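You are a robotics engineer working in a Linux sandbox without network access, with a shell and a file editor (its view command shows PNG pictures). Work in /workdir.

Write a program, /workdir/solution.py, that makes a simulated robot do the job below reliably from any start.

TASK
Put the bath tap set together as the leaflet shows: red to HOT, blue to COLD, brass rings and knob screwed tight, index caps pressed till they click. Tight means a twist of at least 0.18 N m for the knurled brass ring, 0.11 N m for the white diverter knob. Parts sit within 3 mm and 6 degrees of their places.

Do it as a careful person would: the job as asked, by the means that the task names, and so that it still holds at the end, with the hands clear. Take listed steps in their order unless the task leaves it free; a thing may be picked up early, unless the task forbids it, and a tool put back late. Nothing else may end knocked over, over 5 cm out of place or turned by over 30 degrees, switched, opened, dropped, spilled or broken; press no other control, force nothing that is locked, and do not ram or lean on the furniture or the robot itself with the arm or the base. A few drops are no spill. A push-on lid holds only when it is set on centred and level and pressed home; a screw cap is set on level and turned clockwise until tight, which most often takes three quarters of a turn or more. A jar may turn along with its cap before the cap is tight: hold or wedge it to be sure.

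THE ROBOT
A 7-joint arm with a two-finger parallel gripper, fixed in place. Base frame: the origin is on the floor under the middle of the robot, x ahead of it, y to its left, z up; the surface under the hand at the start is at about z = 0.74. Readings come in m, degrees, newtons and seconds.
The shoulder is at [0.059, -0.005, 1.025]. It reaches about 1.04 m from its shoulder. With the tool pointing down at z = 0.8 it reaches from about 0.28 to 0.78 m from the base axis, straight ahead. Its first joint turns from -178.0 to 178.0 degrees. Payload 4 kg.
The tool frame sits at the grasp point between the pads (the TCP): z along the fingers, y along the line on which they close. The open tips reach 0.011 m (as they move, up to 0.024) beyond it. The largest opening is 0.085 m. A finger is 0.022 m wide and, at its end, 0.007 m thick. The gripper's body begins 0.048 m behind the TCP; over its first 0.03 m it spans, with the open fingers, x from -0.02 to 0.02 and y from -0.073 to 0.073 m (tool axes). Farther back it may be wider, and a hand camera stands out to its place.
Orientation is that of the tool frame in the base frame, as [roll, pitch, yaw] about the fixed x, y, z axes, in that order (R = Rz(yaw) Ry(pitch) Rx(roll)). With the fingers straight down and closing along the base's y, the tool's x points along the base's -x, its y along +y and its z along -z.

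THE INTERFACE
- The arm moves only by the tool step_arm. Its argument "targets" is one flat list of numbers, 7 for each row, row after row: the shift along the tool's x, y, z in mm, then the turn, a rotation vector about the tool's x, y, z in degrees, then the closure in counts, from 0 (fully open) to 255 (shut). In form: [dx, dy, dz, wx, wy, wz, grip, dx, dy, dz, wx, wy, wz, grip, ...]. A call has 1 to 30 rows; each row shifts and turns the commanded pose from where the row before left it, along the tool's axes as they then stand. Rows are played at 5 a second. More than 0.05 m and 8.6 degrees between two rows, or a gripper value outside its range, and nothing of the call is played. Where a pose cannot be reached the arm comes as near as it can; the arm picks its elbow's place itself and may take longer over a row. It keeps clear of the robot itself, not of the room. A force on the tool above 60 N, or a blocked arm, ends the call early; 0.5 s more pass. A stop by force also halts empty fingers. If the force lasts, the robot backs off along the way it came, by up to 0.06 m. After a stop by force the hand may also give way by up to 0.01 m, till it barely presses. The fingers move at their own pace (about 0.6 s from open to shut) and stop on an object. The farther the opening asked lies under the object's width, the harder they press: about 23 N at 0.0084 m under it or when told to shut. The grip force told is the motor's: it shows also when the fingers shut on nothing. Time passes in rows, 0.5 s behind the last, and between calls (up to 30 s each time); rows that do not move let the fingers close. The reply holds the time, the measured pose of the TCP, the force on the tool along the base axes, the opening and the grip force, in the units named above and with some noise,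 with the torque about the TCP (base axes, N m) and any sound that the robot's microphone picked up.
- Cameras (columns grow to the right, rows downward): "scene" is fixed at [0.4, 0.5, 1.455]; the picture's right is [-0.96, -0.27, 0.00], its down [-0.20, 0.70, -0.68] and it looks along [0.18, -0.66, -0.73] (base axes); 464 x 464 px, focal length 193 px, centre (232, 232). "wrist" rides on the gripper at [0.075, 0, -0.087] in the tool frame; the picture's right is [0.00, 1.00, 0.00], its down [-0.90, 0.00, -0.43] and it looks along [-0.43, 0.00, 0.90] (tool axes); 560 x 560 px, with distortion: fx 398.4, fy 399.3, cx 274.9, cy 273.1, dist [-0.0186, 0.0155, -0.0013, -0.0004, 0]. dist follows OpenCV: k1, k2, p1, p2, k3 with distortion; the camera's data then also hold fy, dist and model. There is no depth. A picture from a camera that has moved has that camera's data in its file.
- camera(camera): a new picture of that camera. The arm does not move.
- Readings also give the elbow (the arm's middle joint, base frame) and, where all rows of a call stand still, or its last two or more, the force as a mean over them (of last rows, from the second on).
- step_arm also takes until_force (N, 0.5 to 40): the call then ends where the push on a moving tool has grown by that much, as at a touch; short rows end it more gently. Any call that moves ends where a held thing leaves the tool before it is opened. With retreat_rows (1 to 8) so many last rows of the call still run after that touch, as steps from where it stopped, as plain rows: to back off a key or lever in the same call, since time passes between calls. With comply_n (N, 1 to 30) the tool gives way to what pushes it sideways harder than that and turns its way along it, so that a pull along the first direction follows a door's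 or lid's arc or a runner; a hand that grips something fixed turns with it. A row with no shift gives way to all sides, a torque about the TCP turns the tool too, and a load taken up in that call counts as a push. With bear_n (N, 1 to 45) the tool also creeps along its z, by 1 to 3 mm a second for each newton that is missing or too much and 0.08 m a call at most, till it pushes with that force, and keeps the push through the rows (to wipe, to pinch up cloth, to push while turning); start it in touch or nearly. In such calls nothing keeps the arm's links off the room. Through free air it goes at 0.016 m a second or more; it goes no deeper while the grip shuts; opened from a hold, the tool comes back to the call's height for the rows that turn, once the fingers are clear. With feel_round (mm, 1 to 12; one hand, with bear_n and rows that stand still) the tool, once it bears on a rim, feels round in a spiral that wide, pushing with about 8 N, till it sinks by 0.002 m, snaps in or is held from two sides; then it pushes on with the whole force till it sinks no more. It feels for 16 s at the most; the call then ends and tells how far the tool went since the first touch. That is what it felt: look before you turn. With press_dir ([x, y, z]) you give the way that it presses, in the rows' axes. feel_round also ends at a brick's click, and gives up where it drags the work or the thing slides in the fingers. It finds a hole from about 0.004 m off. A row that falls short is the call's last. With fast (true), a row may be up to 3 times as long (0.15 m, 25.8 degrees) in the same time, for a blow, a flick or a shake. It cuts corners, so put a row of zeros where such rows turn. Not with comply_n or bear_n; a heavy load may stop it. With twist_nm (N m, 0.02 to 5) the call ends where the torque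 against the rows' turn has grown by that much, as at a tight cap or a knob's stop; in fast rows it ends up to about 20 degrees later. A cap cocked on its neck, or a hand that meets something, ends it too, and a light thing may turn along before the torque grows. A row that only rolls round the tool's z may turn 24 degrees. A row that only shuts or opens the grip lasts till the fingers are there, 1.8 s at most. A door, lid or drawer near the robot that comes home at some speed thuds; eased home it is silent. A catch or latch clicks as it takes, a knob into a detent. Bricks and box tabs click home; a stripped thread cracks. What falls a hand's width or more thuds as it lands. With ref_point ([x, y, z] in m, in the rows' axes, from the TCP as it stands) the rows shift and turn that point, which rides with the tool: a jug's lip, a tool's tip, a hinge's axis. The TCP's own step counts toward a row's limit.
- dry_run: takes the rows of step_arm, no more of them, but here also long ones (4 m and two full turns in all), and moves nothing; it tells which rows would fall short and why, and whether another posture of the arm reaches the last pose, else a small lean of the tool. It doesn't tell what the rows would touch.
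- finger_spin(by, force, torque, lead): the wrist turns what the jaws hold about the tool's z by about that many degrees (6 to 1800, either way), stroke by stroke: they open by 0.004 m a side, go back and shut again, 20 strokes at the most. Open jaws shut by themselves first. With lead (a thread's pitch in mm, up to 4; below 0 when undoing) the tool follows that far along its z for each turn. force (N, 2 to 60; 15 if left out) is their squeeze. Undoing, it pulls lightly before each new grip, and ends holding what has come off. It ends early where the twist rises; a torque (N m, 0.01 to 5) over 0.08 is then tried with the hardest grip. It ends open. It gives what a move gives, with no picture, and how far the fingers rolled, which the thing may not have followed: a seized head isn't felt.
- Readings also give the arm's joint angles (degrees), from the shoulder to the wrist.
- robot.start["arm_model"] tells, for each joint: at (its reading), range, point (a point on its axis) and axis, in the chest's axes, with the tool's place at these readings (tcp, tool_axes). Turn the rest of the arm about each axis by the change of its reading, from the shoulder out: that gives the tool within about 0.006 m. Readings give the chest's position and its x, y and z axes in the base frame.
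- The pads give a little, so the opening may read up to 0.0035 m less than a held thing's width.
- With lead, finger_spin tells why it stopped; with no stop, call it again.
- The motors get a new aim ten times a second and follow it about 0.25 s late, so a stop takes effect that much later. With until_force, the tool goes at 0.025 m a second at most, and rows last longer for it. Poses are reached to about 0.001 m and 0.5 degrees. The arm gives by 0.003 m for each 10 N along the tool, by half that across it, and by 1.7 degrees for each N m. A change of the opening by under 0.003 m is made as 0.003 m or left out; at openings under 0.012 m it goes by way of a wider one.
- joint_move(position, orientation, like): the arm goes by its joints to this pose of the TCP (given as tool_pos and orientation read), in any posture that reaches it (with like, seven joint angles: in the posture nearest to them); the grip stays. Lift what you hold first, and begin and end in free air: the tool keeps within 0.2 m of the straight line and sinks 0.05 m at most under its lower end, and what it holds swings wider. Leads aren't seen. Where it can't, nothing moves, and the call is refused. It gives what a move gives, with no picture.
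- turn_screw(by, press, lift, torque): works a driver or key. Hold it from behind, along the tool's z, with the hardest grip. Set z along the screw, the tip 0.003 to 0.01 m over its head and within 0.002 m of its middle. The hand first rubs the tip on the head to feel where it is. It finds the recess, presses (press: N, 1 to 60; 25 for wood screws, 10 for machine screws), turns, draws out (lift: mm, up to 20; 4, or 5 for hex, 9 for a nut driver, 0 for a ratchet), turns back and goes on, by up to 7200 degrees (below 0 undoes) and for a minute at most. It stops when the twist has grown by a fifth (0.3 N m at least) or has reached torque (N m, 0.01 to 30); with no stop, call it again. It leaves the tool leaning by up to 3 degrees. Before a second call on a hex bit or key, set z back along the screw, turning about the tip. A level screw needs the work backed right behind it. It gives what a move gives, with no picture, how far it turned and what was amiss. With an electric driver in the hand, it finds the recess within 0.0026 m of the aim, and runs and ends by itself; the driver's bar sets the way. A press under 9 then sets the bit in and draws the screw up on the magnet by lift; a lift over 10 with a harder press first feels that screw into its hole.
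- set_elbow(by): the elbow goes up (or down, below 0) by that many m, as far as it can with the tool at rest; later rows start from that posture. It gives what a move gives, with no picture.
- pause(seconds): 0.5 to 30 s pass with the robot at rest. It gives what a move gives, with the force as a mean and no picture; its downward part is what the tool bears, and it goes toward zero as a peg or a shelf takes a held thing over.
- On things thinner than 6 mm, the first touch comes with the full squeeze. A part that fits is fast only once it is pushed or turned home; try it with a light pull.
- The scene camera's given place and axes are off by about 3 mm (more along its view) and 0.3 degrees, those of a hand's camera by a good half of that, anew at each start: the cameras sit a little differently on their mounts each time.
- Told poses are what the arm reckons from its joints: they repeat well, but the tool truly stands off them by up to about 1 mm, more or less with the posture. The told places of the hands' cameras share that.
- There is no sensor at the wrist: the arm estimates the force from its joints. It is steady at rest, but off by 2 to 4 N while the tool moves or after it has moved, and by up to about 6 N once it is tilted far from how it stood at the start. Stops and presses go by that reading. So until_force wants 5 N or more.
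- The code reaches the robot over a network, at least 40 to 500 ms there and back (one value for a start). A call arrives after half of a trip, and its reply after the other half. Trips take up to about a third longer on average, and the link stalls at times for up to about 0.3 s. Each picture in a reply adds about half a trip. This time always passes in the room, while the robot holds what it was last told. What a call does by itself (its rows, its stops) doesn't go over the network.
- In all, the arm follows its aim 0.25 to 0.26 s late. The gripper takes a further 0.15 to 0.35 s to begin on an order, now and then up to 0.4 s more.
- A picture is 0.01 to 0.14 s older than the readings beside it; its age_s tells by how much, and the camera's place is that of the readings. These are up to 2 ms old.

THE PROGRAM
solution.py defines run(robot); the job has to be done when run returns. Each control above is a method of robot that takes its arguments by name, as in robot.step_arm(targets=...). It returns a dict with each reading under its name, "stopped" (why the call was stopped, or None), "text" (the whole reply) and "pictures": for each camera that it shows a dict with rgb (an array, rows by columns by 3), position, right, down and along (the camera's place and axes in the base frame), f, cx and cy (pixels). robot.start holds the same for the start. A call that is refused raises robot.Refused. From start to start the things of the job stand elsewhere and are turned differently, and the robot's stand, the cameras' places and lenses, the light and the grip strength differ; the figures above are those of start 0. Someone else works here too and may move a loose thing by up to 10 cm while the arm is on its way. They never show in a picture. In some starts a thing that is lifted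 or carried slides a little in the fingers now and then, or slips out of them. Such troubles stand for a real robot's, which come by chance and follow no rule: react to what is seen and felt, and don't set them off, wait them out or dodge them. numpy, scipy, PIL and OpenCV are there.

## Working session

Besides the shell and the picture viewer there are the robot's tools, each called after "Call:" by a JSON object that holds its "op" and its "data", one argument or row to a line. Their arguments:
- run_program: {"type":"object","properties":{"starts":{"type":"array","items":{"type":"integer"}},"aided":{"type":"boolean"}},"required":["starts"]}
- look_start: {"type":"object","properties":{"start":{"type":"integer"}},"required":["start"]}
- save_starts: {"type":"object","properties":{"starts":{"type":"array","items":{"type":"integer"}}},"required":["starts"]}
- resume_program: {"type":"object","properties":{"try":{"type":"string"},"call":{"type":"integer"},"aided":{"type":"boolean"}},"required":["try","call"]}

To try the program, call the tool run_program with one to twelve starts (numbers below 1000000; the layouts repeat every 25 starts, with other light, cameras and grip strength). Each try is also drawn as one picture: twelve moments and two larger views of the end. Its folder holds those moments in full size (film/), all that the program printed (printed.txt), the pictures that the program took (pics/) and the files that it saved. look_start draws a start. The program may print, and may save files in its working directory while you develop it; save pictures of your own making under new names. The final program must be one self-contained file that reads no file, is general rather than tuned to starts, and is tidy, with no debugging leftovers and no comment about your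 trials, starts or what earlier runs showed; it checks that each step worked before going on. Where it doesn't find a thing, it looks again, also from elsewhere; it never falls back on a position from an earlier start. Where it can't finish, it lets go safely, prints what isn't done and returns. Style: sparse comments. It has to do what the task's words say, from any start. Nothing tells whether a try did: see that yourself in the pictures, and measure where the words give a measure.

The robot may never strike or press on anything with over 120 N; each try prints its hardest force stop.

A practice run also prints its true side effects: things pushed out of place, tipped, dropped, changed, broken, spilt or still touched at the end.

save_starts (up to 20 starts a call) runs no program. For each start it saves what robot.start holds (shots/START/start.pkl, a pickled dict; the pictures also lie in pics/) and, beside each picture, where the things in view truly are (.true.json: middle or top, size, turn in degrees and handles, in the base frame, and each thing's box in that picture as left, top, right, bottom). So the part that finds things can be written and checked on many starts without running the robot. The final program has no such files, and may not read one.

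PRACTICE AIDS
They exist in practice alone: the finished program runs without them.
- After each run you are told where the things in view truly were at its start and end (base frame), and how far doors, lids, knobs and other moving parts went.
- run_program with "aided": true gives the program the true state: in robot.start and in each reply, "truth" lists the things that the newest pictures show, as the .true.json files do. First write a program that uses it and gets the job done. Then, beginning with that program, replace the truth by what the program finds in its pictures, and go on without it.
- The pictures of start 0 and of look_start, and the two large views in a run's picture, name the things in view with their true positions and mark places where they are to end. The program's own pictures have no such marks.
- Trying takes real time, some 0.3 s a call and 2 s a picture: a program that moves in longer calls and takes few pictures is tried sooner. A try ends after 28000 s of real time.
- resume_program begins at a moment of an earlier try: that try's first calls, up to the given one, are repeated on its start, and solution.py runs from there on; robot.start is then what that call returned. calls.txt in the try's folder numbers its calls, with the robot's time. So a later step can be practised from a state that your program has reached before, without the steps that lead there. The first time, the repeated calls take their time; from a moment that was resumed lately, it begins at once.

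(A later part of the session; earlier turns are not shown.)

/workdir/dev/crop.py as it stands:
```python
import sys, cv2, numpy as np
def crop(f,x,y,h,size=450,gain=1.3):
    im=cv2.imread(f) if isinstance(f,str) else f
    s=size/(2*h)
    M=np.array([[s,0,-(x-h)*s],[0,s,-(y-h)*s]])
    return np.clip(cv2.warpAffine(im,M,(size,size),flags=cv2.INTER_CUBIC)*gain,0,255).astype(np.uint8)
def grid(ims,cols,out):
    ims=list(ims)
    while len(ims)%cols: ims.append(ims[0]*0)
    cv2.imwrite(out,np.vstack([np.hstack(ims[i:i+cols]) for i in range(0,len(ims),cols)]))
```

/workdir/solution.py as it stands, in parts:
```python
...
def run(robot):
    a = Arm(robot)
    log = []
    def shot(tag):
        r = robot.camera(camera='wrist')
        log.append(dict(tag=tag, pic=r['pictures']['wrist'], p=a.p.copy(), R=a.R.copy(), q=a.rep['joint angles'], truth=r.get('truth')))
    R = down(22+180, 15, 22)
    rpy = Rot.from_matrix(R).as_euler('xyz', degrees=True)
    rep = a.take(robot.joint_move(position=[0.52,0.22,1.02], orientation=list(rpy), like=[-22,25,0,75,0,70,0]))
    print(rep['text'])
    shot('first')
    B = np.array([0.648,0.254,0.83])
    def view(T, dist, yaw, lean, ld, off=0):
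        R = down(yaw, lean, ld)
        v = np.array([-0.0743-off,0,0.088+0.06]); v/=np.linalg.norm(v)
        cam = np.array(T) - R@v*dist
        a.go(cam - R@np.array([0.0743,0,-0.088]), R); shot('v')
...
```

View /workdir/v/a.png

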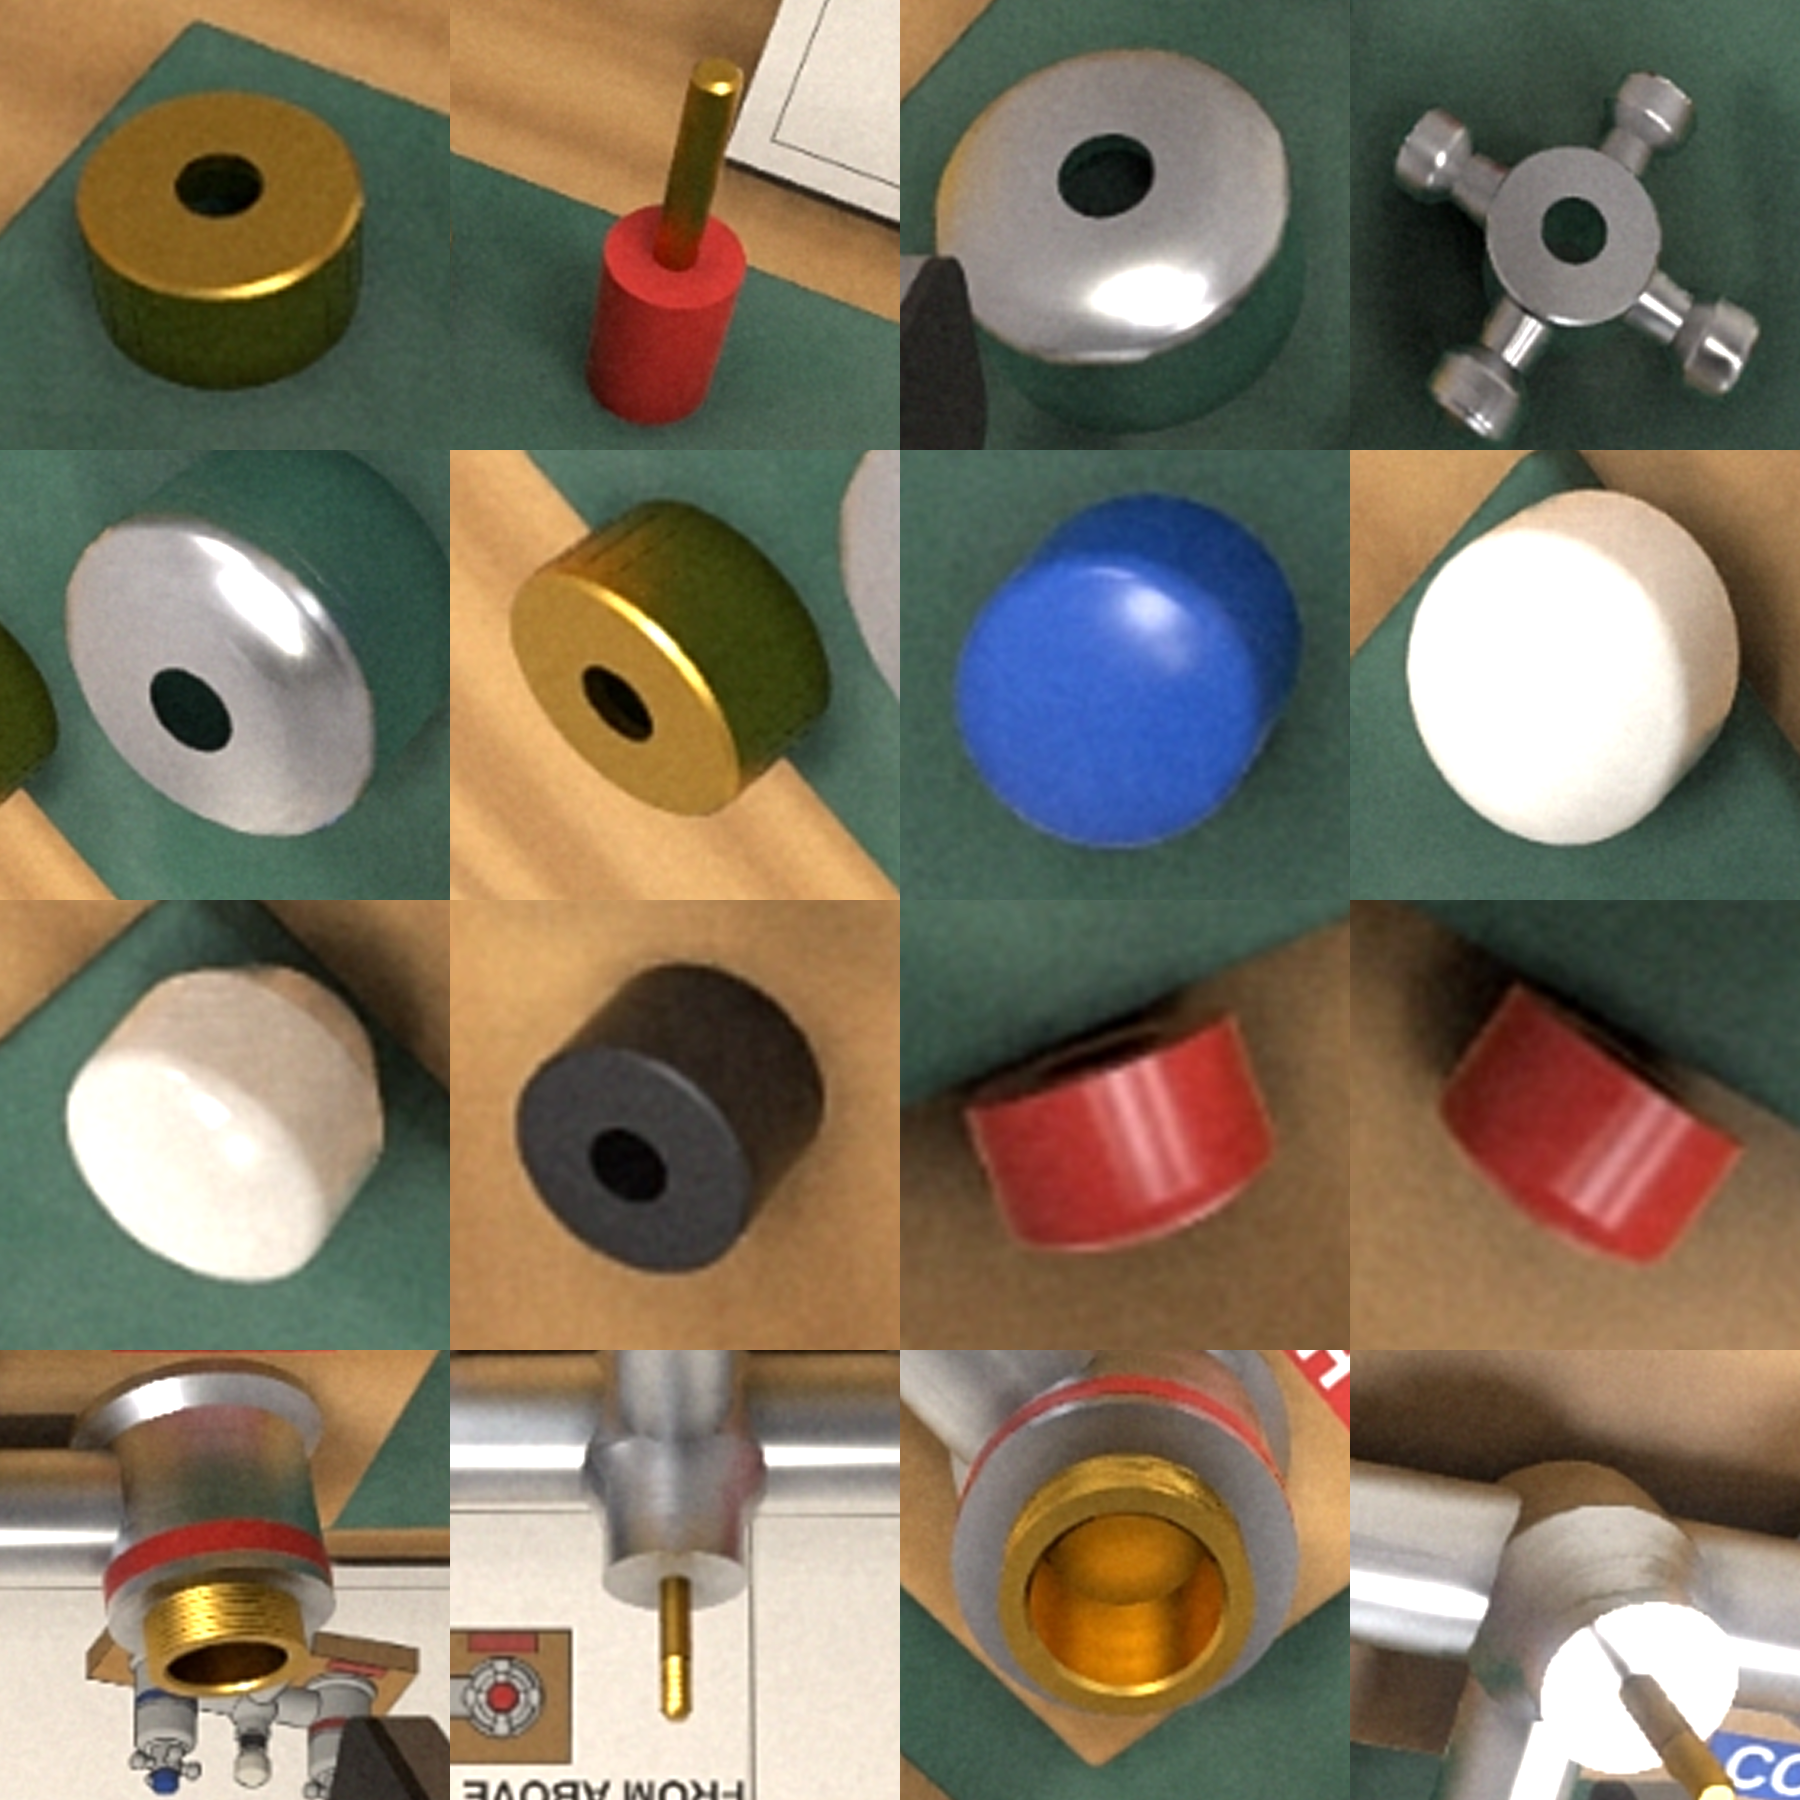

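```bash
mkdir -p /workdir/src; cd /workdir; cat > src/a_core.py <<'EOF'
import cv2
import numpy as np
from scipy.spatial.transform import Rotation as Rot

MM = 0.001
UP = np.array([0.0, 0.0, 1.0])


# ---------------------------------------------------------------- geometry

def unit(v):
    v = np.asarray(v, float)
    return v / np.maximum(np.linalg.norm(v, axis=-1, keepdims=True), 1e-12)


def turn(axis, degrees):
    return cv2.Rodrigues(unit(axis) * np.radians(degrees))[0]


def rotvec(R):
    return Rot.from_matrix(R).as_rotvec()


def heading(degrees):
    return np.array([np.cos(np.radians(degrees)), np.sin(np.radians(degrees)), 0.0])


def azimuth(v):
    return float(np.degrees(np.arctan2(v[1], v[0])))


def wrap(degrees, period=360.0):
    return (degrees + period / 2) % period - period / 2


def angle(a, b):
    return float(np.degrees(np.arccos(np.clip(unit(a) @ unit(b), -1, 1))))


def swing(a, b):
    """The smallest rotation that takes direction a to direction b."""
    axis = np.cross(a, b)
    if np.linalg.norm(axis) < 1e-9:
        axis = np.cross(a, [0.36, 0.48, 0.8])
    return turn(axis, angle(a, b))


class Pose:
    def __init__(self, R=None, p=(0, 0, 0)):
        self.R = np.eye(3) if R is None else np.array(R, float)
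        self.p = np.array(p, float)

    def __matmul__(self, other):
        return Pose(self.R @ other.R, self.R @ other.p + self.p)

    def __call__(self, points):
        return np.asarray(points, float) @ self.R.T + self.p

    def local(self, points):
        return (np.asarray(points, float) - self.p) @ self.R

    @property
    def inv(self):
        return Pose(self.R.T, -self.R.T @ self.p)

    @property
    def axis(self):
        return self.R[:, 2]

    def shifted(self, by):
        return Pose(self.R, self.p + by)

    def nudged(self, d):
        """Shifted by d[:3] and turned by d[3:] about its origin, along the outer axes."""
        return Pose(cv2.Rodrigues(np.array(d[3:], float))[0] @ self.R, self.p + d[:3])

    def offset(self, other):
        return np.r_[self.p - other.p, rotvec(self.R @ other.R.T)]


# ---------------------------------------------------------------- shapes

class Turned:
    """A solid of revolution; the profile runs anticlockwise in (radius, height), in mm."""
    CELL = 0.2 * MM

    def __init__(self, profile, frame=None, crease=40, drawn=True):
        self.frame = frame or Pose()
        self.drawn = drawn
        v = self.v = np.array(profile, float) * MM
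        d = unit(np.roll(v, -1, 0) - v)
        self.normal = np.c_[d[:, 1], -d[:, 0]]
        self.sharp = (d * np.roll(d, 1, 0)).sum(1) < np.cos(np.radians(crease))
        self.low = v[:, 1].min() - 2 * self.CELL
        cells = np.round((v - [0, self.low]) / self.CELL).astype(np.int32)
        solid = np.zeros(cells.max(0)[::-1] + 4, np.uint8)
        self.solid = cv2.erode(cv2.fillPoly(solid, [cells], 1), np.ones((5, 5), np.uint8)) > 0
        counts = np.where(v[:, 0] > 0, np.clip(v[:, 0] / MM * 3.2, 20, 72), 0).astype(int)
        self.ring_of = np.repeat(np.arange(len(v)), counts)
        self.ring_at = np.concatenate([np.arange(n) * 2 * np.pi / n for n in counts if n])
        span = np.linalg.norm(np.roll(v, -1, 0) - v, axis=1)
        counts = np.where((np.abs(d[:, 1]) > 0.2) & (v[:, 0] + np.roll(v[:, 0], -1) > 0),
                          span / (1.8 * MM) + 0.3, 0).astype(int)
        self.side_of = np.tile(np.repeat(np.arange(len(v)), counts), 2)
        self.side_at = np.tile(np.concatenate([(np.arange(n) + 0.5) / max(n, 1) for n in counts]), 2)
        self.side_sign = np.repeat([1, -1], counts.sum())

    def contains(self, points):
        q = self.frame.local(points)
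        rows, cols = self.solid.shape
        i = np.clip((q[..., 2] - self.low) / self.CELL + 0.5, 0, rows - 1).astype(int)
        j = np.minimum(np.hypot(q[..., 0], q[..., 1]) / self.CELL + 0.5, cols - 1).astype(int)
        return self.solid[i, j]

    def edges(self, eye):
        """Points and tangents on its creases and outline, and which of them face the eye."""
        e = self.frame.local(eye)
        far, bearing = np.hypot(e[0], e[1]) + 1e-9, np.arctan2(e[1], e[0])
        k, a = self.ring_of, self.ring_at
        r, z = self.v[k].T
        to_eye = np.c_[far * np.cos(a - bearing) - r, e[2] - z]
        after, before = [(to_eye * self.normal[i]).sum(1) > 0 for i in (k, k - 1)]
        shown = (after ^ before) | (after & before & self.sharp[k])
        points = np.c_[r * np.cos(a), r * np.sin(a), z]
        tangents = np.c_[-np.sin(a), np.cos(a), 0 * a]
        k = self.side_of
        step = np.roll(self.v, -1, 0)[k] - self.v[k]
        r, z = (self.v[k] + step * self.side_at[:, None]).T
        c = (r - self.normal[k, 1] / self.normal[k, 0] * (e[2] - z)) / far
        a = bearing + self.side_sign * np.arccos(np.clip(c, -1, 1))
        points = np.r_[points, np.c_[r * np.cos(a), r * np.sin(a), z]]
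        tangents = np.r_[tangents, unit(np.c_[step[:, 0] * np.cos(a), step[:, 0] * np.sin(a), step[:, 1]])]
        shown = np.r_[shown, (np.abs(c) < 1) & (self.normal[k, 0] > 0)]
        return self.frame(points), tangents @ self.frame.R.T, shown


class Outline:
    """A flat rectangle's border, in mm."""
    drawn = True

    def __init__(self, x0, x1, y0, y1, z, counts):
        corners = np.array([[x0, y0, z], [x1, y0, z], [x1, y1, z], [x0, y1, z]], float) * MM
        sides = np.roll(corners, -1, 0) - corners
        self.points = np.concatenate([c + np.linspace(0.08, 0.92, n)[:, None] * s
                                      for c, s, n in zip(corners, sides, counts * 2)])
        self.tangents = np.repeat(unit(sides), counts * 2, 0)

    def contains(self, points):
        return np.zeros(points.shape[:-1], bool)

    def edges(self, eye):
        return self.points, self.tangents, np.ones(len(self.points), bool)


class Shape:
    def __init__(self, pieces, depth):
        self.pieces = pieces
        self.march = np.geomspace(0.8 * MM, depth * MM, 22)
        self.cache = {}

    def contains(self, points):
        return np.any([piece.contains(points) for piece in self.pieces], 0)

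    def hides(self, points, eye):
        rays = points[:, None] + unit(eye - points)[:, None] * self.march[:, None]
        return self.contains(rays).any(1)

    def edges(self, eye):
        key = tuple(np.round(eye / (3 * MM)))
        if key not in self.cache:
            if len(self.cache) > 2000:
                self.cache.clear()
            points, tangents, shown = map(np.concatenate, zip(*[p.edges(eye) for p in self.pieces if p.drawn]))
            shown[shown] = ~self.hides(points[shown], eye)
            self.cache[key] = points[shown], tangents[shown]
        return self.cache[key]
EOF
cat > dev/fitdev.py <<'EOF'
import sys, pickle, json; sys.path.insert(0,'/workdir/dev')
exec(open('/workdir/src/a_core.py').read())
from crop import crop, grid
class V:
    def __init__(s, pic, w=0.085):
        s.rgb=pic['rgb']; s.img=cv2.GaussianBlur(pic['rgb'].astype(np.float32),(0,0),0.7)
        R=np.c_[pic['right'],pic['down'],pic['along']]; u,_,vt=np.linalg.svd(R)
        s.told=Pose(u@vt,pic['position']); s.pic=pic; s.cam=s.told; s.own=np.zeros(6)
    def setcal(s,c): s.cam=(s.told@Pose().nudged(c)).nudged(s.own)
    def project(s,X):
        q=s.cam.local(X); x=q[...,0]/q[...,2]; y=q[...,1]/q[...,2]; k1,k2,p1,p2,_=s.pic['dist']; r=x*x+y*y; g=1+k1*r+k2*r*r
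        return np.stack([s.pic['f']*(x*g+2*p1*x*y+p2*(r+2*x*x))+s.pic['cx']-OFF, s.pic['fy']*(y*g+p1*(r+2*y*y)+2*p2*x*y)+s.pic['cy']-OFF],-1)
    def match(s,X,T,reach):
        uv=s.project(X); t=s.project(X+T*1e-4)-uv; t=unit(t); n=np.c_[-t[:,1],t[:,0]]
        d=np.arange(-reach-1,reach+1.01,0.5)
        m=(uv[:,None]+n[:,None]*d[:,None]).astype(np.float32)
        prof=sum(cv2.remap(s.img,m+(t[:,None]*k).astype(np.float32),None,cv2.INTER_LINEAR) for k in (-1,0,1))/3
        g=np.linalg.norm(prof[:,2:]-prof[:,:-2],axis=2); d=d[1:-1]
        pk=(g[:,1:-1]>=g[:,:-2])&(g[:,1:-1]>=g[:,2:])
        sc=pk*np.minimum(g[:,1:-1],25)*np.exp(-0.5*(d[1:-1]/(0.6*reach))**2)
        i=sc.argmax(1)+1; a=np.arange(len(i)); l,c,r=g[a,i-1],g[a,i],g[a,i+1]
        off=d[i]+0.25*(l-r)/np.minimum(l-2*c+r,-1e-6)
        w=np.clip((c-4)/12,0,1)*(sc.max(1)>0)*(uv>4).all(1)*(uv<555).all(1)
        fing=(uv[:,1]>330)&((uv[:,0]<150)|(uv[:,0]>410))|(uv[:,1]>520)
        if not getattr(s,'nofing',0): w=w*~fing
        return uv+n*np.clip(off,-reach,reach)[:,None],n,w
OFF=0.0
def alledges(sh,eye):
    return [np.concatenate(x) for x in zip(*[p.edges(eye) for p in sh.pieces if p.drawn])]
def draw(v,sh,pose,size=450,h=None,gain=1.2):
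    P,T=sh.edges(pose.local(v.cam.p)); uv=v.project(pose(P)); c=(uv.max(0)+uv.min(0))/2; h=h or (uv.max(0)-uv.min(0)).max()*0.62
    im=crop(v.rgb[...,::-1].copy(),c[0],c[1],h,size,gain)
    for q in (uv-c+h)*size/2/h: cv2.circle(im,(int(q[0]*16),int(q[1]*16)),20,(255,0,255),-1,cv2.LINE_AA,4)
    return im
def bundle(views,make,par,free,pose,posefree,cal,calfree,reaches,own=0,verbose=True):
    """joint fit of dims, pose, calibration"""
    par=dict(par); cal=cal.copy()
    for reach in reaches:
        sh=make(par); shs=[make({**par,k:par[k]+0.05}) for k in free]
        rows=[];res=[];ws=[];per=[]
        nv=len(views)
        for iv,v in enumerate(views):
            v.setcal(cal); eye=pose.local(v.cam.p)
            P,T,m=alledges(sh,eye); m[m]=~sh.hides(P[m],eye)
            X=pose(P[m]); q,n,w=v.match(X,T[m]@pose.R.T,reach)
            uv=v.project(X); r=((q-uv)*n).sum(1)
            G=np.stack([((v.project(X+e*1e-5)-uv)*n).sum(1)/1e-5 for e in np.eye(3)],1)
            Jp=np.c_[G,np.cross(X-pose.p,G)]; Jw=-np.c_[G,np.cross(X-v.cam.p,G)]
            Jc=np.c_[Jw[:,:3]@v.cam.R,Jw[:,3:]@v.cam.R]
            Jd=[]
            for s2 in shs:
                P2=alledges(s2,eye)[0]
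                Jd.append((((P2[m]-P[m])@pose.R.T)*G).sum(1)/0.05 if len(P2)==len(P) else np.zeros(m.sum()))
            Jo=np.zeros((len(r),3*nv)); Jo[:,3*iv:3*iv+3]=Jw[:,:3]
            rows.append(np.c_[Jp,Jc,np.array(Jd).reshape(len(free),len(r)).T,Jo]); res.append(r); w=w/(1+(r/(0.25*reach))**2); ws.append(w)
            per.append(np.sqrt((w*r*r).sum()/(w.sum()+1e-9)))
        J=np.vstack(rows);r=np.concatenate(res);w=np.concatenate(ws)*0.3
        sig=np.r_[np.where(posefree,[1,1,1,1,1,1],1e-7),np.where(calfree,[.003]*3+[.005]*3,1e-7),[0.5]*len(free),[own or 1e-7]*3*nv]
        cur=np.r_[np.zeros(6),cal*np.array(calfree),np.zeros(len(free)),np.concatenate([v.own[:3] for v in views])*(own>0)]
        d=np.linalg.solve(J.T@(J*w[:,None])+np.diag(1/sig**2),J.T@(w*r)-cur/sig**2)
        pose=pose.nudged(d[:6]); cal+=d[6:12]
        for k,x in zip(free,d[12:]): par[k]+=x
        for iv,v in enumerate(views): v.own[:3]+=d[12+len(free)+3*iv:][:3]
    for v in views: v.setcal(cal)
    if verbose: print({k:round(float(par[k]),2) for k in par},'\n pose',pose.p.round(4),round(azimuth(pose.R[:,0]),2),pose.axis.round(3),'cal',(cal[:3]*1000).round(2),np.degrees(cal[3:]).round(3),'rms',np.round(per,2))
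    return par,pose,cal
def along(d,p=(0,0,0)): return Pose(swing(UP,unit(d)),np.array(p)*MM)
EOF
cat > dev/m_body.py <<'EOF'
exec(open('/workdir/dev/fitdev.py').read())
log=pickle.load(open('runs/004_start1/log.pkl','rb'))
views=[V(l['pic']) for l in log[:19]]
def make(d):
    ps=[]
    for sx in (-1,1):
        f=Pose(None,[sx*d['X']*MM,0,0])
        ps.append(Turned([(0,d['zb']),(d['rf'],d['zb']),(d['rp'],d['zf']),(d['rp'],d['zs']),(d['rn'],d['zs']),(d['rn'],d['zn']),(d['ri'],d['zn']),(d['ri'],d['zi']),(0,d['zi'])],f,crease=30))
        ps.append(Outline(sx*d['lx']-d['lw'],sx*d['lx']+d['lw'],d['ly0'],d['ly1'],d['zb'],[14,5]))
    ps.append(Turned([(0,55),(d['rb'],66),(d['rb'],d['zboss']),(d['rpin'],d['zboss']),(d['rpin'],103.5),(1.5,d['ztip']),(0,d['ztip'])],crease=60))
    ps.append(Turned([(0,-55),(15,-55),(15,55),(0,55)],along([1,0,0],[0,0,48]),drawn=False))
    ps.append(Turned([(0,0),(12,0),(12,100),(0,100)],along([0,-1,0.1],[0,0,50]),drawn=False))
    return Shape(ps,120)
par=dict(X=75,zb=20,rf=31,rp=25,zf=26,zs=70,rn=17,zn=84,ri=13,zi=60,lx=75,lw=25,ly0=-47,ly1=-33,rb=14,zboss=78,rpin=3,ztip=105)
pose=Pose(turn(UP,-79),[0.609+0.04*np.cos(np.radians(11)),0.246+0.04*np.sin(np.radians(11)),0.75])
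if __name__=='__main__':
  cal=np.zeros(6)
  p,pose,cal=bundle(views,make,par,[],pose,[1,1,0,0,0,1],cal,[1]*6,[8,6,5])
  p,pose,cal=bundle(views,make,p,list(par),pose,[1,1,0,0,0,1],cal,[1]*6,[6,5,4,4,3,3,2,2,2])
  sh=make(p)
  grid([draw(views[i],sh,pose,900) for i in (1,4,7,18)],2,'v/a.png')
  pickle.dump((p,pose.R,pose.p,cal),open('v/body.pkl','wb'))
EOF
time python3 dev/m_body.py
```

```text
{'X': 75.0, 'zb': 20.0, 'rf': 31.0, 'rp': 25.0, 'zf': 26.0, 'zs': 70.0, 'rn': 17.0, 'zn': 84.0, 'ri': 13.0, 'zi': 60.0, 'lx': 75.0, 'lw': 25.0, 'ly0': -47.0, 'ly1': -33.0, 'rb': 14.0, 'zboss': 78.0, 'rpin': 3.0, 'ztip': 105.0} 
 pose [0.6482 0.2538 0.75  ] -78.86 [0. 0. 1.] cal [-1.27 -0.53 -1.72] [0.142 0.104 0.04 ] rms [1.03 1.12 1.2  1.28 1.43 1.41 1.37 0.92 1.05 1.29 1.29 1.34 1.43 0.98
 1.4  1.57 1.54 1.33 1.32]
{'X': 74.93, 'zb': 22.35, 'rf': 29.93, 'rp': 24.99, 'zf': 30.88, 'zs': 71.77, 'rn': 17.41, 'zn': 83.65, 'ri': 13.71, 'zi': 56.2, 'lx': 74.9, 'lw': 24.93, 'ly0': -46.89, 'ly1': -32.93, 'rb': 13.97, 'zboss': 77.86, 'rpin': 2.87, 'ztip': 105.26} 
 pose [0.6483 0.2543 0.75  ] -78.64 [ 0. -0.  1.] cal [-2.17 -1.74 -2.88] [0.025 0.185 0.033] rms [0.33 0.35 0.35 0.37 0.36 0.37 0.35 0.39 0.42 0.36 0.34 0.34 0.38 0.32
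 0.33 0.37 0.43 0.33 0.36]
real	0m4.670s
user	0m5.666s
sys	0m0.324s
```

View /workdir/v/a.png

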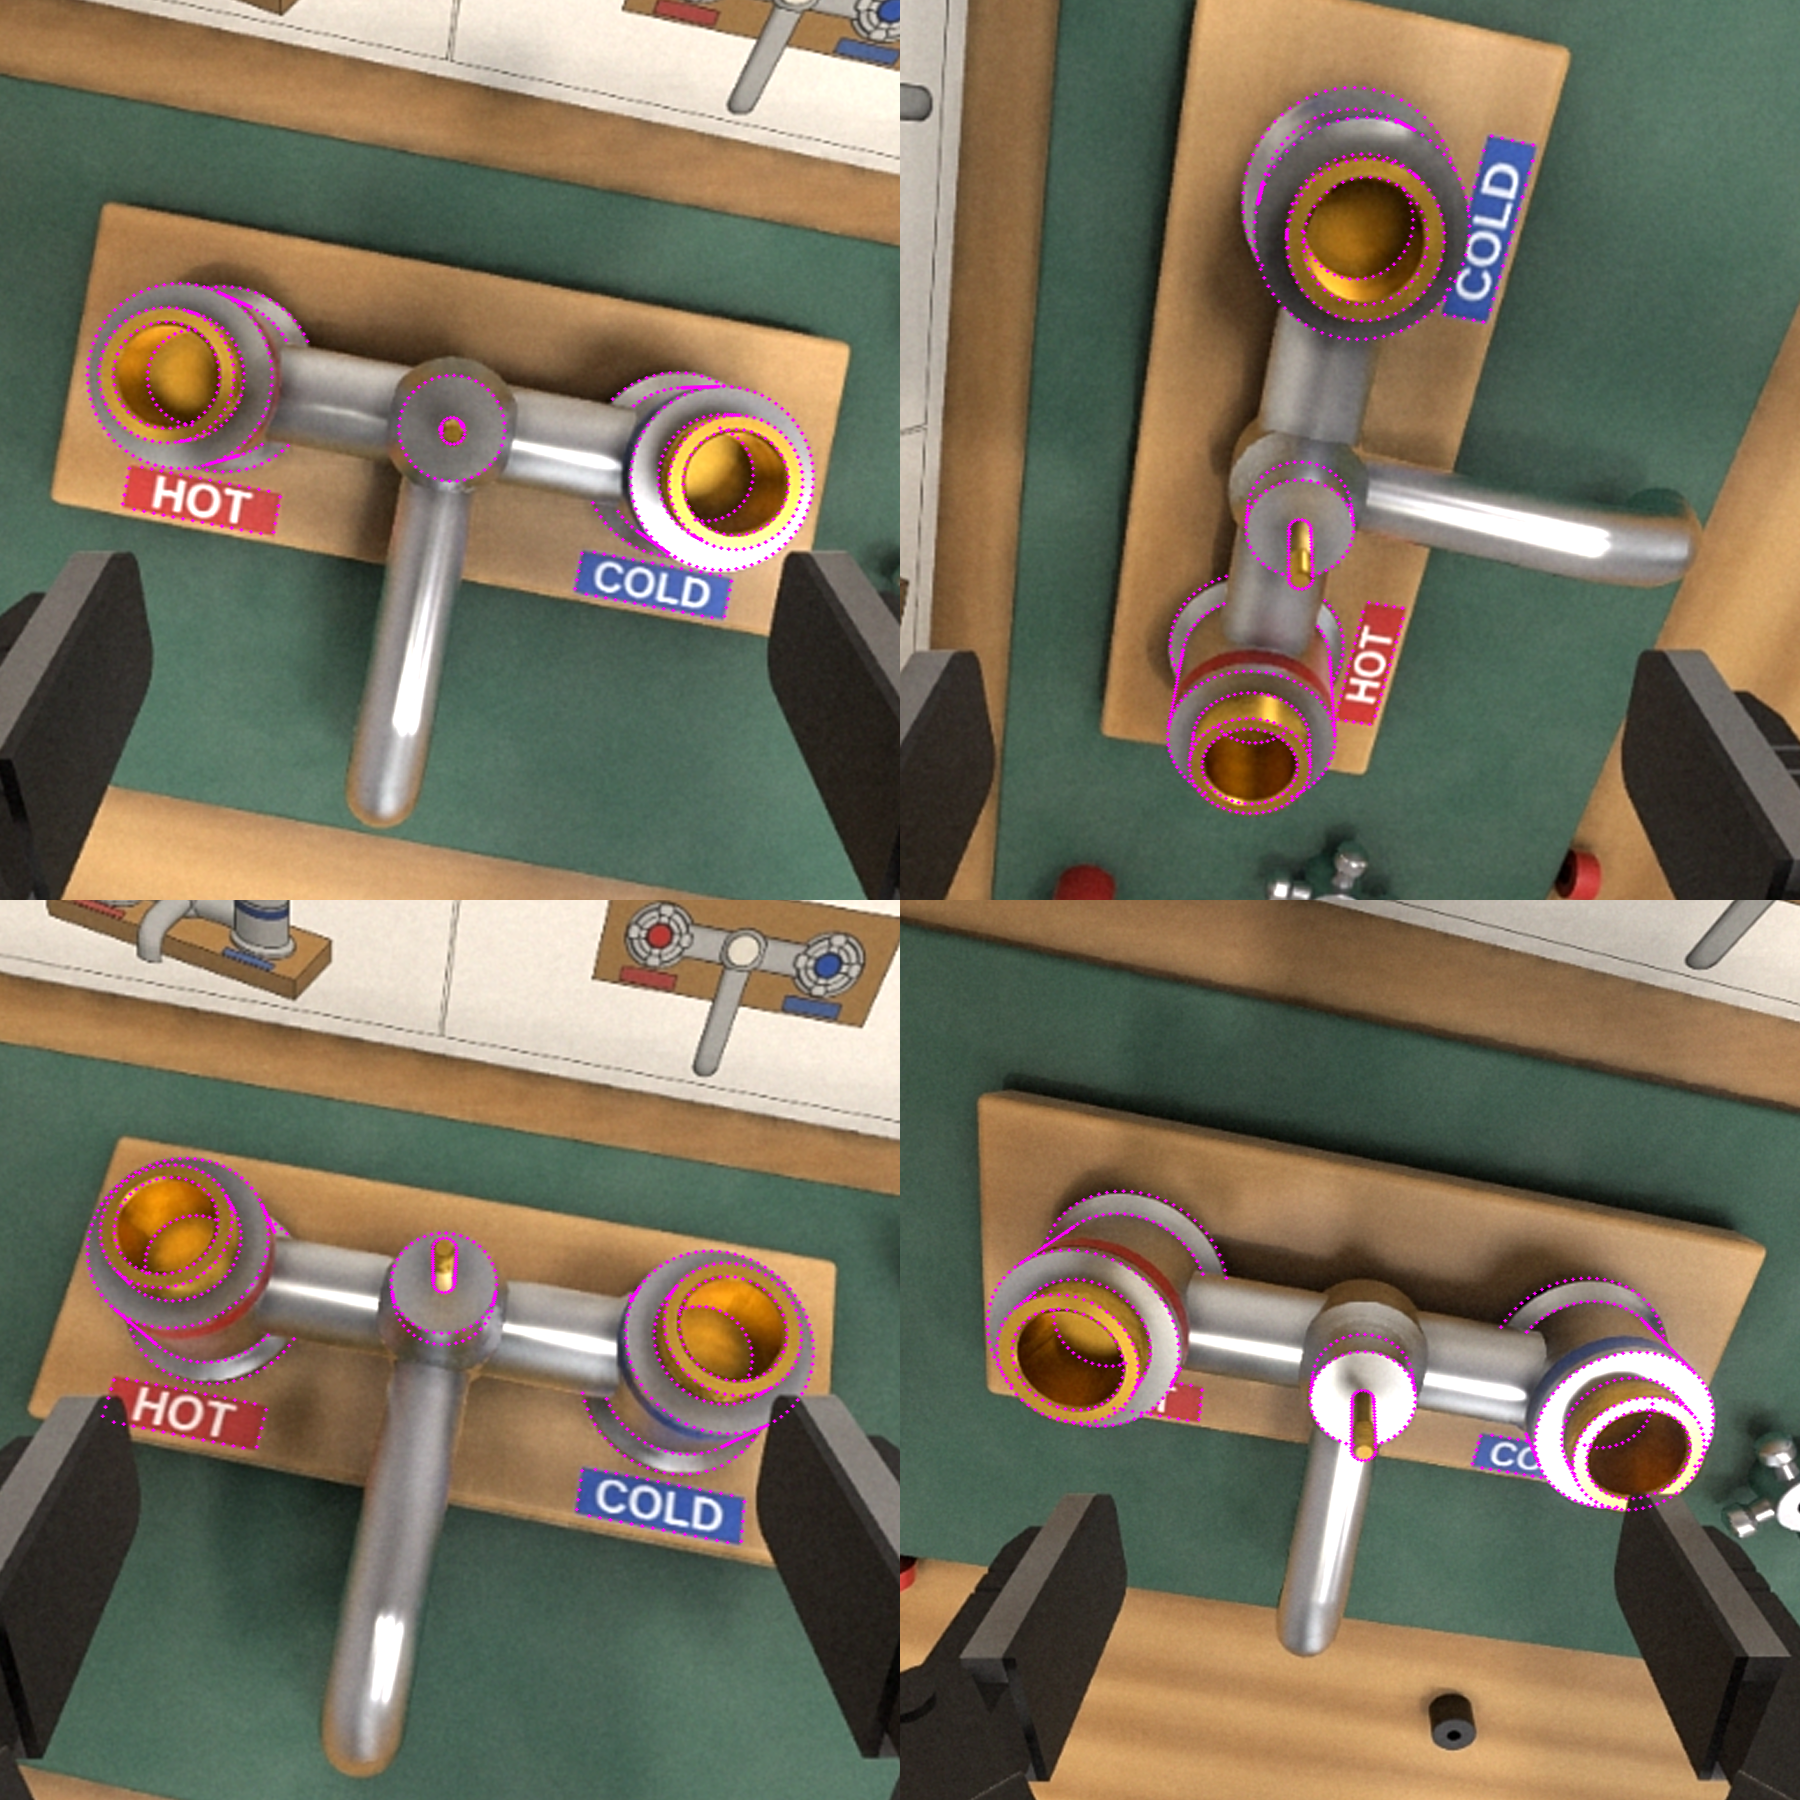

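```bash
cd /workdir; cat > dev/m_parts.py <<'EOF'
exec(open('/workdir/dev/m_body.py').read().split("if __name__")[0])
p,R,t,cal=pickle.load(open('v/body.pkl','rb')); pose=Pose(R,t)
p2,pose2,cal2=bundle(views,make,p,list(p),pose,[1,1,0,0,0,1],cal,[1]*6,[2,2,2],own=0.001)
print(np.array([v.own[:3] for v in views]).T.round(5)*1000)
allv=[V(l['pic']) for l in log]
for v in allv: v.setcal(cal)
def seen(P):
    out=[]
    for v in allv:
        q=v.cam.local(np.array(P)); uv=v.project(np.array(P))
        if 0.05<q[2]<0.30 and (uv>40).all() and uv[0]<520 and (uv[1]<300 or (uv[1]<470 and 190<uv[0]<370)) and angle(v.cam.p-P,UP)<65: out.append(v)
    return out
ims=[]
def fit(name,make,par,P,yaw=0,fixed=(),pf=[1,1,0,0,0,0],R=None):
    vs=seen(P); print(name,len(vs))
    pose=Pose(turn(UP,yaw) if R is None else R,P)
    q,pose,_=bundle(vs,make,par,[],pose,pf,cal,[0]*6,[5,4,3],verbose=False)
    q,pose,_=bundle(vs,make,par,[k for k in par if k not in fixed],pose,pf,cal,[0]*6,[4,4,3,3,2,2,2,2],own=0.0002)
    for v in vs: v.own[:]=0
    vs.sort(key=lambda v:-angle(v.cam.p-P,UP)/np.linalg.norm(v.cam.p-P)**2)
    ims.extend([draw(v,make(q),pose,380) for v in (vs[0],vs[-1])])
cart=lambda d:Shape([Turned([(0,0),(d['r'],0),(d['r'],d['h']),(d['rs'],d['h']),(d['rs'],d['hc']),(d['rt'],d['H']),(0,d['H'])])],90)
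for P in ([0.652,0.483,0.75],[0.739,0.1,0.75]): fit('cart',cart,dict(r=12.5,h=34,rs=4.3,hc=74,rt=2.5,H=76),P)
ring=lambda d:Shape([Turned([(18,0),(d['r'],0),(d['r'],d['h']),(d['rh'],d['h']),(d['rh'],d['hi']),(18,d['hi'])])],60)
for P in ([0.629,0.542,0.75],[0.78,-0.011,0.75]): fit('ring',ring,dict(r=20.3,h=22,rh=6,hi=19),P)
shr=lambda d:Shape([Turned([(22,0),(d['r'],0),(d['r'],d['h']),(d['r2'],d['h2']),(d['rh'],d['H']),(d['rh'],d['hi']),(22,24)],crease=30)],70)
for P in ([0.556,0.511,0.75],[0.694,-0.008,0.75]): fit('shroud',shr,dict(r=24.3,h=26,r2=17,h2=30,rh=6.5,H=31,hi=28),P)
def han(d):
    ps=[Turned([(d['rh'],0),(d['r'],0),(d['r'],d['H']),(d['rh'],d['H'])])]
    for a in range(4): ps.append(Turned([(0,10),(d['ra'],10),(d['ra'],d['a1']),(d['rk'],d['a2']),(d['rk'],d['a3']),(d['re'],d['L']),(0,d['L'])],along(heading(90*a),[0,0,d['za']]),crease=80))
    return Shape(ps,70)
for P,y in (([0.558,0.436,0.75],-84),([0.645,0.07,0.75],-34)): fit('handle',han,dict(rh=4.7,r=12,H=24,ra=4,a1=20,rk=6,a2=22.5,a3=27,re=4,L=29,za=17),P,y,pf=[1,1,0,0,0,1])
col=lambda d:Shape([Turned([(d['rh'],0),(d['r'],0),(d['r'],d['h']),(d['rh'],d['h'])])],40)
fit('collar',col,dict(rh=3.6,r=11,h=16),[0.462,0.13,0.74])
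cap=lambda d:Shape([Turned([(5,0),(d['r'],0),(d['r'],d['h']),(d['r2'],d['h2']),(0,d['H']),(0,8),(5,8)],crease=45)],40)
fit('cap',cap,dict(r=10.5,h=10,r2=7,h2=12.3,H=13),[0.63,-0.011,0.75])
fit('capside',cap,dict(r=10.5,h=10,r2=7,h2=12.3,H=13),np.array([0.458,0.399,0.7505])+0.0065*heading(6),pf=[1]*6,R=swing(UP,-heading(6)))
kn=lambda d:Shape([Turned([(3,0),(d['r0'],0),(d['r'],d['h0']),(d['r'],d['h']),(d['r2'],d['h2']),(0,d['H']),(0,12),(3,12)],crease=45)],50)
fit('knob',kn,dict(r0=9,r=14,h0=8,h=20,r2=10,h2=24,H=25),[0.564,-0.075,0.75])
grid(ims,5,'v/a.png')
EOF
time python3 dev/m_parts.py
```

```text
{'X': 74.44, 'zb': 22.64, 'rf': 29.79, 'rp': 24.83, 'zf': 31.27, 'zs': 71.95, 'rn': 17.29, 'zn': 83.8, 'ri': 13.71, 'zi': 56.22, 'lx': 74.46, 'lw': 24.77, 'ly0': -46.58, 'ly1': -32.71, 'rb': 13.89, 'zboss': 77.99, 'rpin': 2.85, 'ztip': 105.26} 
 pose [0.6482 0.2543 0.75  ] -78.63 [ 0. -0.  1.] cal [-2.04 -1.58 -1.47] [0.056 0.16  0.012] rms [0.3  0.3  0.32 0.32 0.33 0.31 0.32 0.35 0.31 0.31 0.29 0.31 0.3  0.29
 0.3  0.31 0.32 0.31 0.3 ]
[[ 0.78  0.06 -0.06 -0.35 -0.1   0.01  0.02 -0.01 -0.07  0.1   0.    0.07
  -0.25 -0.2   0.23  0.17 -0.22 -0.21  0.04]
 [ 0.17  0.2   0.2   0.13  0.09  0.15  0.35 -0.13 -0.35 -0.16 -0.12  0.1
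   0.08  0.01 -0.26 -0.53 -0.4   0.2   0.29]
 [-0.26  0.36  0.32 -0.06 -0.25 -0.48 -0.11 -0.09  0.13 -0.02 -0.11 -0.1
  -0.01 -0.07  0.47  0.12  0.18 -0.08  0.25]]
cart 3
{'r': 12.51, 'h': 35.69, 'rs': 3.94, 'hc': 74.29, 'rt': 3.28, 'H': 75.94} 
 pose [0.6527 0.4823 0.75  ] 0.0 [-0.  0.  1.] cal [-2.17 -1.74 -2.88] [0.025 0.185 0.033] rms [0.25 0.3  0.33]
cart 7
{'r': 12.45, 'h': 35.44, 'rs': 3.82, 'hc': 74.4, 'rt': 3.02, 'H': 75.68} 
 pose [0.7384 0.1003 0.75  ] 0.0 [-0. -0.  1.] cal [-2.17 -1.74 -2.88] [0.025 0.185 0.033] rms [0.28 0.33 0.35 0.29 0.32 0.28 0.23]
ring 3
{'r': 20.3, 'h': 21.05, 'rh': 6.34, 'hi': 19.22} 
 pose [0.6293 0.5416 0.75  ] 0.0 [-0. -0.  1.] cal [-2.17 -1.74 -2.88] [0.025 0.185 0.033] rms [0.33 0.39 0.37]
ring 6
{'r': 20.3, 'h': 21.04, 'rh': 6.34, 'hi': 22.03} 
 pose [ 0.7797 -0.0108  0.75  ] -0.0 [0. 0. 1.] cal [-2.17 -1.74 -2.88] [0.025 0.185 0.033] rms [0.35 0.42 0.46 0.43 0.4  0.47]
shroud 4
{'r': 23.89, 'h': 25.69, 'r2': 17.0, 'h2': 30.0, 'rh': 6.32, 'H': 30.91, 'hi': 30.77} 
 pose [0.5561 0.5109 0.75  ] 0.0 [0. 0. 1.] cal [-2.17 -1.74 -2.88] [0.025 0.185 0.033] rms [0.3  0.36 0.4  0.37]
shroud 8
{'r': 23.81, 'h': 25.68, 'r2': 18.09, 'h2': 31.05, 'rh': 6.34, 'H': 30.91, 'hi': 30.88} 
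 pose [ 0.6937 -0.0078  0.75  ] -0.0 [-0.  0.  1.] cal [-2.17 -1.74 -2.88] [0.025 0.185 0.033] rms [0.39 0.29 0.33 0.49 0.49 0.37 0.36 0.48]
handle 8
{'rh': 4.42, 'r': 11.85, 'H': 23.57, 'ra': 3.31, 'a1': 19.38, 'rk': 5.18, 'a2': 21.75, 'a3': 26.34, 're': 4.14, 'L': 27.03, 'za': 16.77} 
 pose [0.5579 0.4358 0.75  ] -84.41 [-0. -0.  1.] cal [-2.17 -1.74 -2.88] [0.025 0.185 0.033] rms [0.44 0.48 0.45 0.44 0.43 0.46 0.51 0.54]
handle 9
{'rh': 4.33, 'r': 11.72, 'H': 23.9, 'ra': 3.43, 'a1': 19.53, 'rk': 5.22, 'a2': 22.06, 'a3': 25.97, 're': 4.05, 'L': 26.95, 'za': 17.09} 
 pose [0.6446 0.07   0.75  ] -33.66 [-0.  0.  1.] cal [-2.17 -1.74 -2.88] [0.025 0.185 0.033] rms [0.39 0.43 0.41 0.44 0.38 0.55 0.52 0.46 0.38]
collar 4
{'rh': 3.52, 'r': 10.78, 'h': 15.94} 
 pose [0.4622 0.1299 0.74  ] 0.0 [ 0. -0.  1.] cal [-2.17 -1.74 -2.88] [0.025 0.185 0.033] rms [0.32 0.42 0.3  0.31]
cap 11
{'r': 10.32, 'h': 10.76, 'r2': 7.17, 'h2': 12.8, 'H': 13.0} 
 pose [ 0.63   -0.0115  0.75  ] 0.0 [0. 0. 1.] cal [-2.17 -1.74 -2.88] [0.025 0.185 0.033] rms [0.3  0.25 0.24 0.21 0.37 0.4  0.23 0.35 0.46 0.34 0.33]
capside 4
{'r': 10.42, 'h': 10.22, 'r2': 6.86, 'h2': 11.62, 'H': 13.0} 
 pose [0.4635 0.3992 0.7499] -35.1 [-0.985 -0.12   0.121] cal [-2.17 -1.74 -2.88] [0.025 0.185 0.033] rms [0.41 0.42 0.44 0.4 ]
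knob 7
{'r0': 8.86, 'r': 13.9, 'h0': 7.95, 'h': 20.28, 'r2': 10.19, 'h2': 23.86, 'H': 25.0} 
 pose [ 0.5634 -0.0748  0.75  ] 0.0 [-0. -0.  1.] cal [-2.17 -1.74 -2.88] [0.025 0.185 0.033] rms [0.28 0.23 0.17 0.26 0.45 0.21 0.26]
real	0m7.283s
user	0m10.135s
sys	0m0.579s
```

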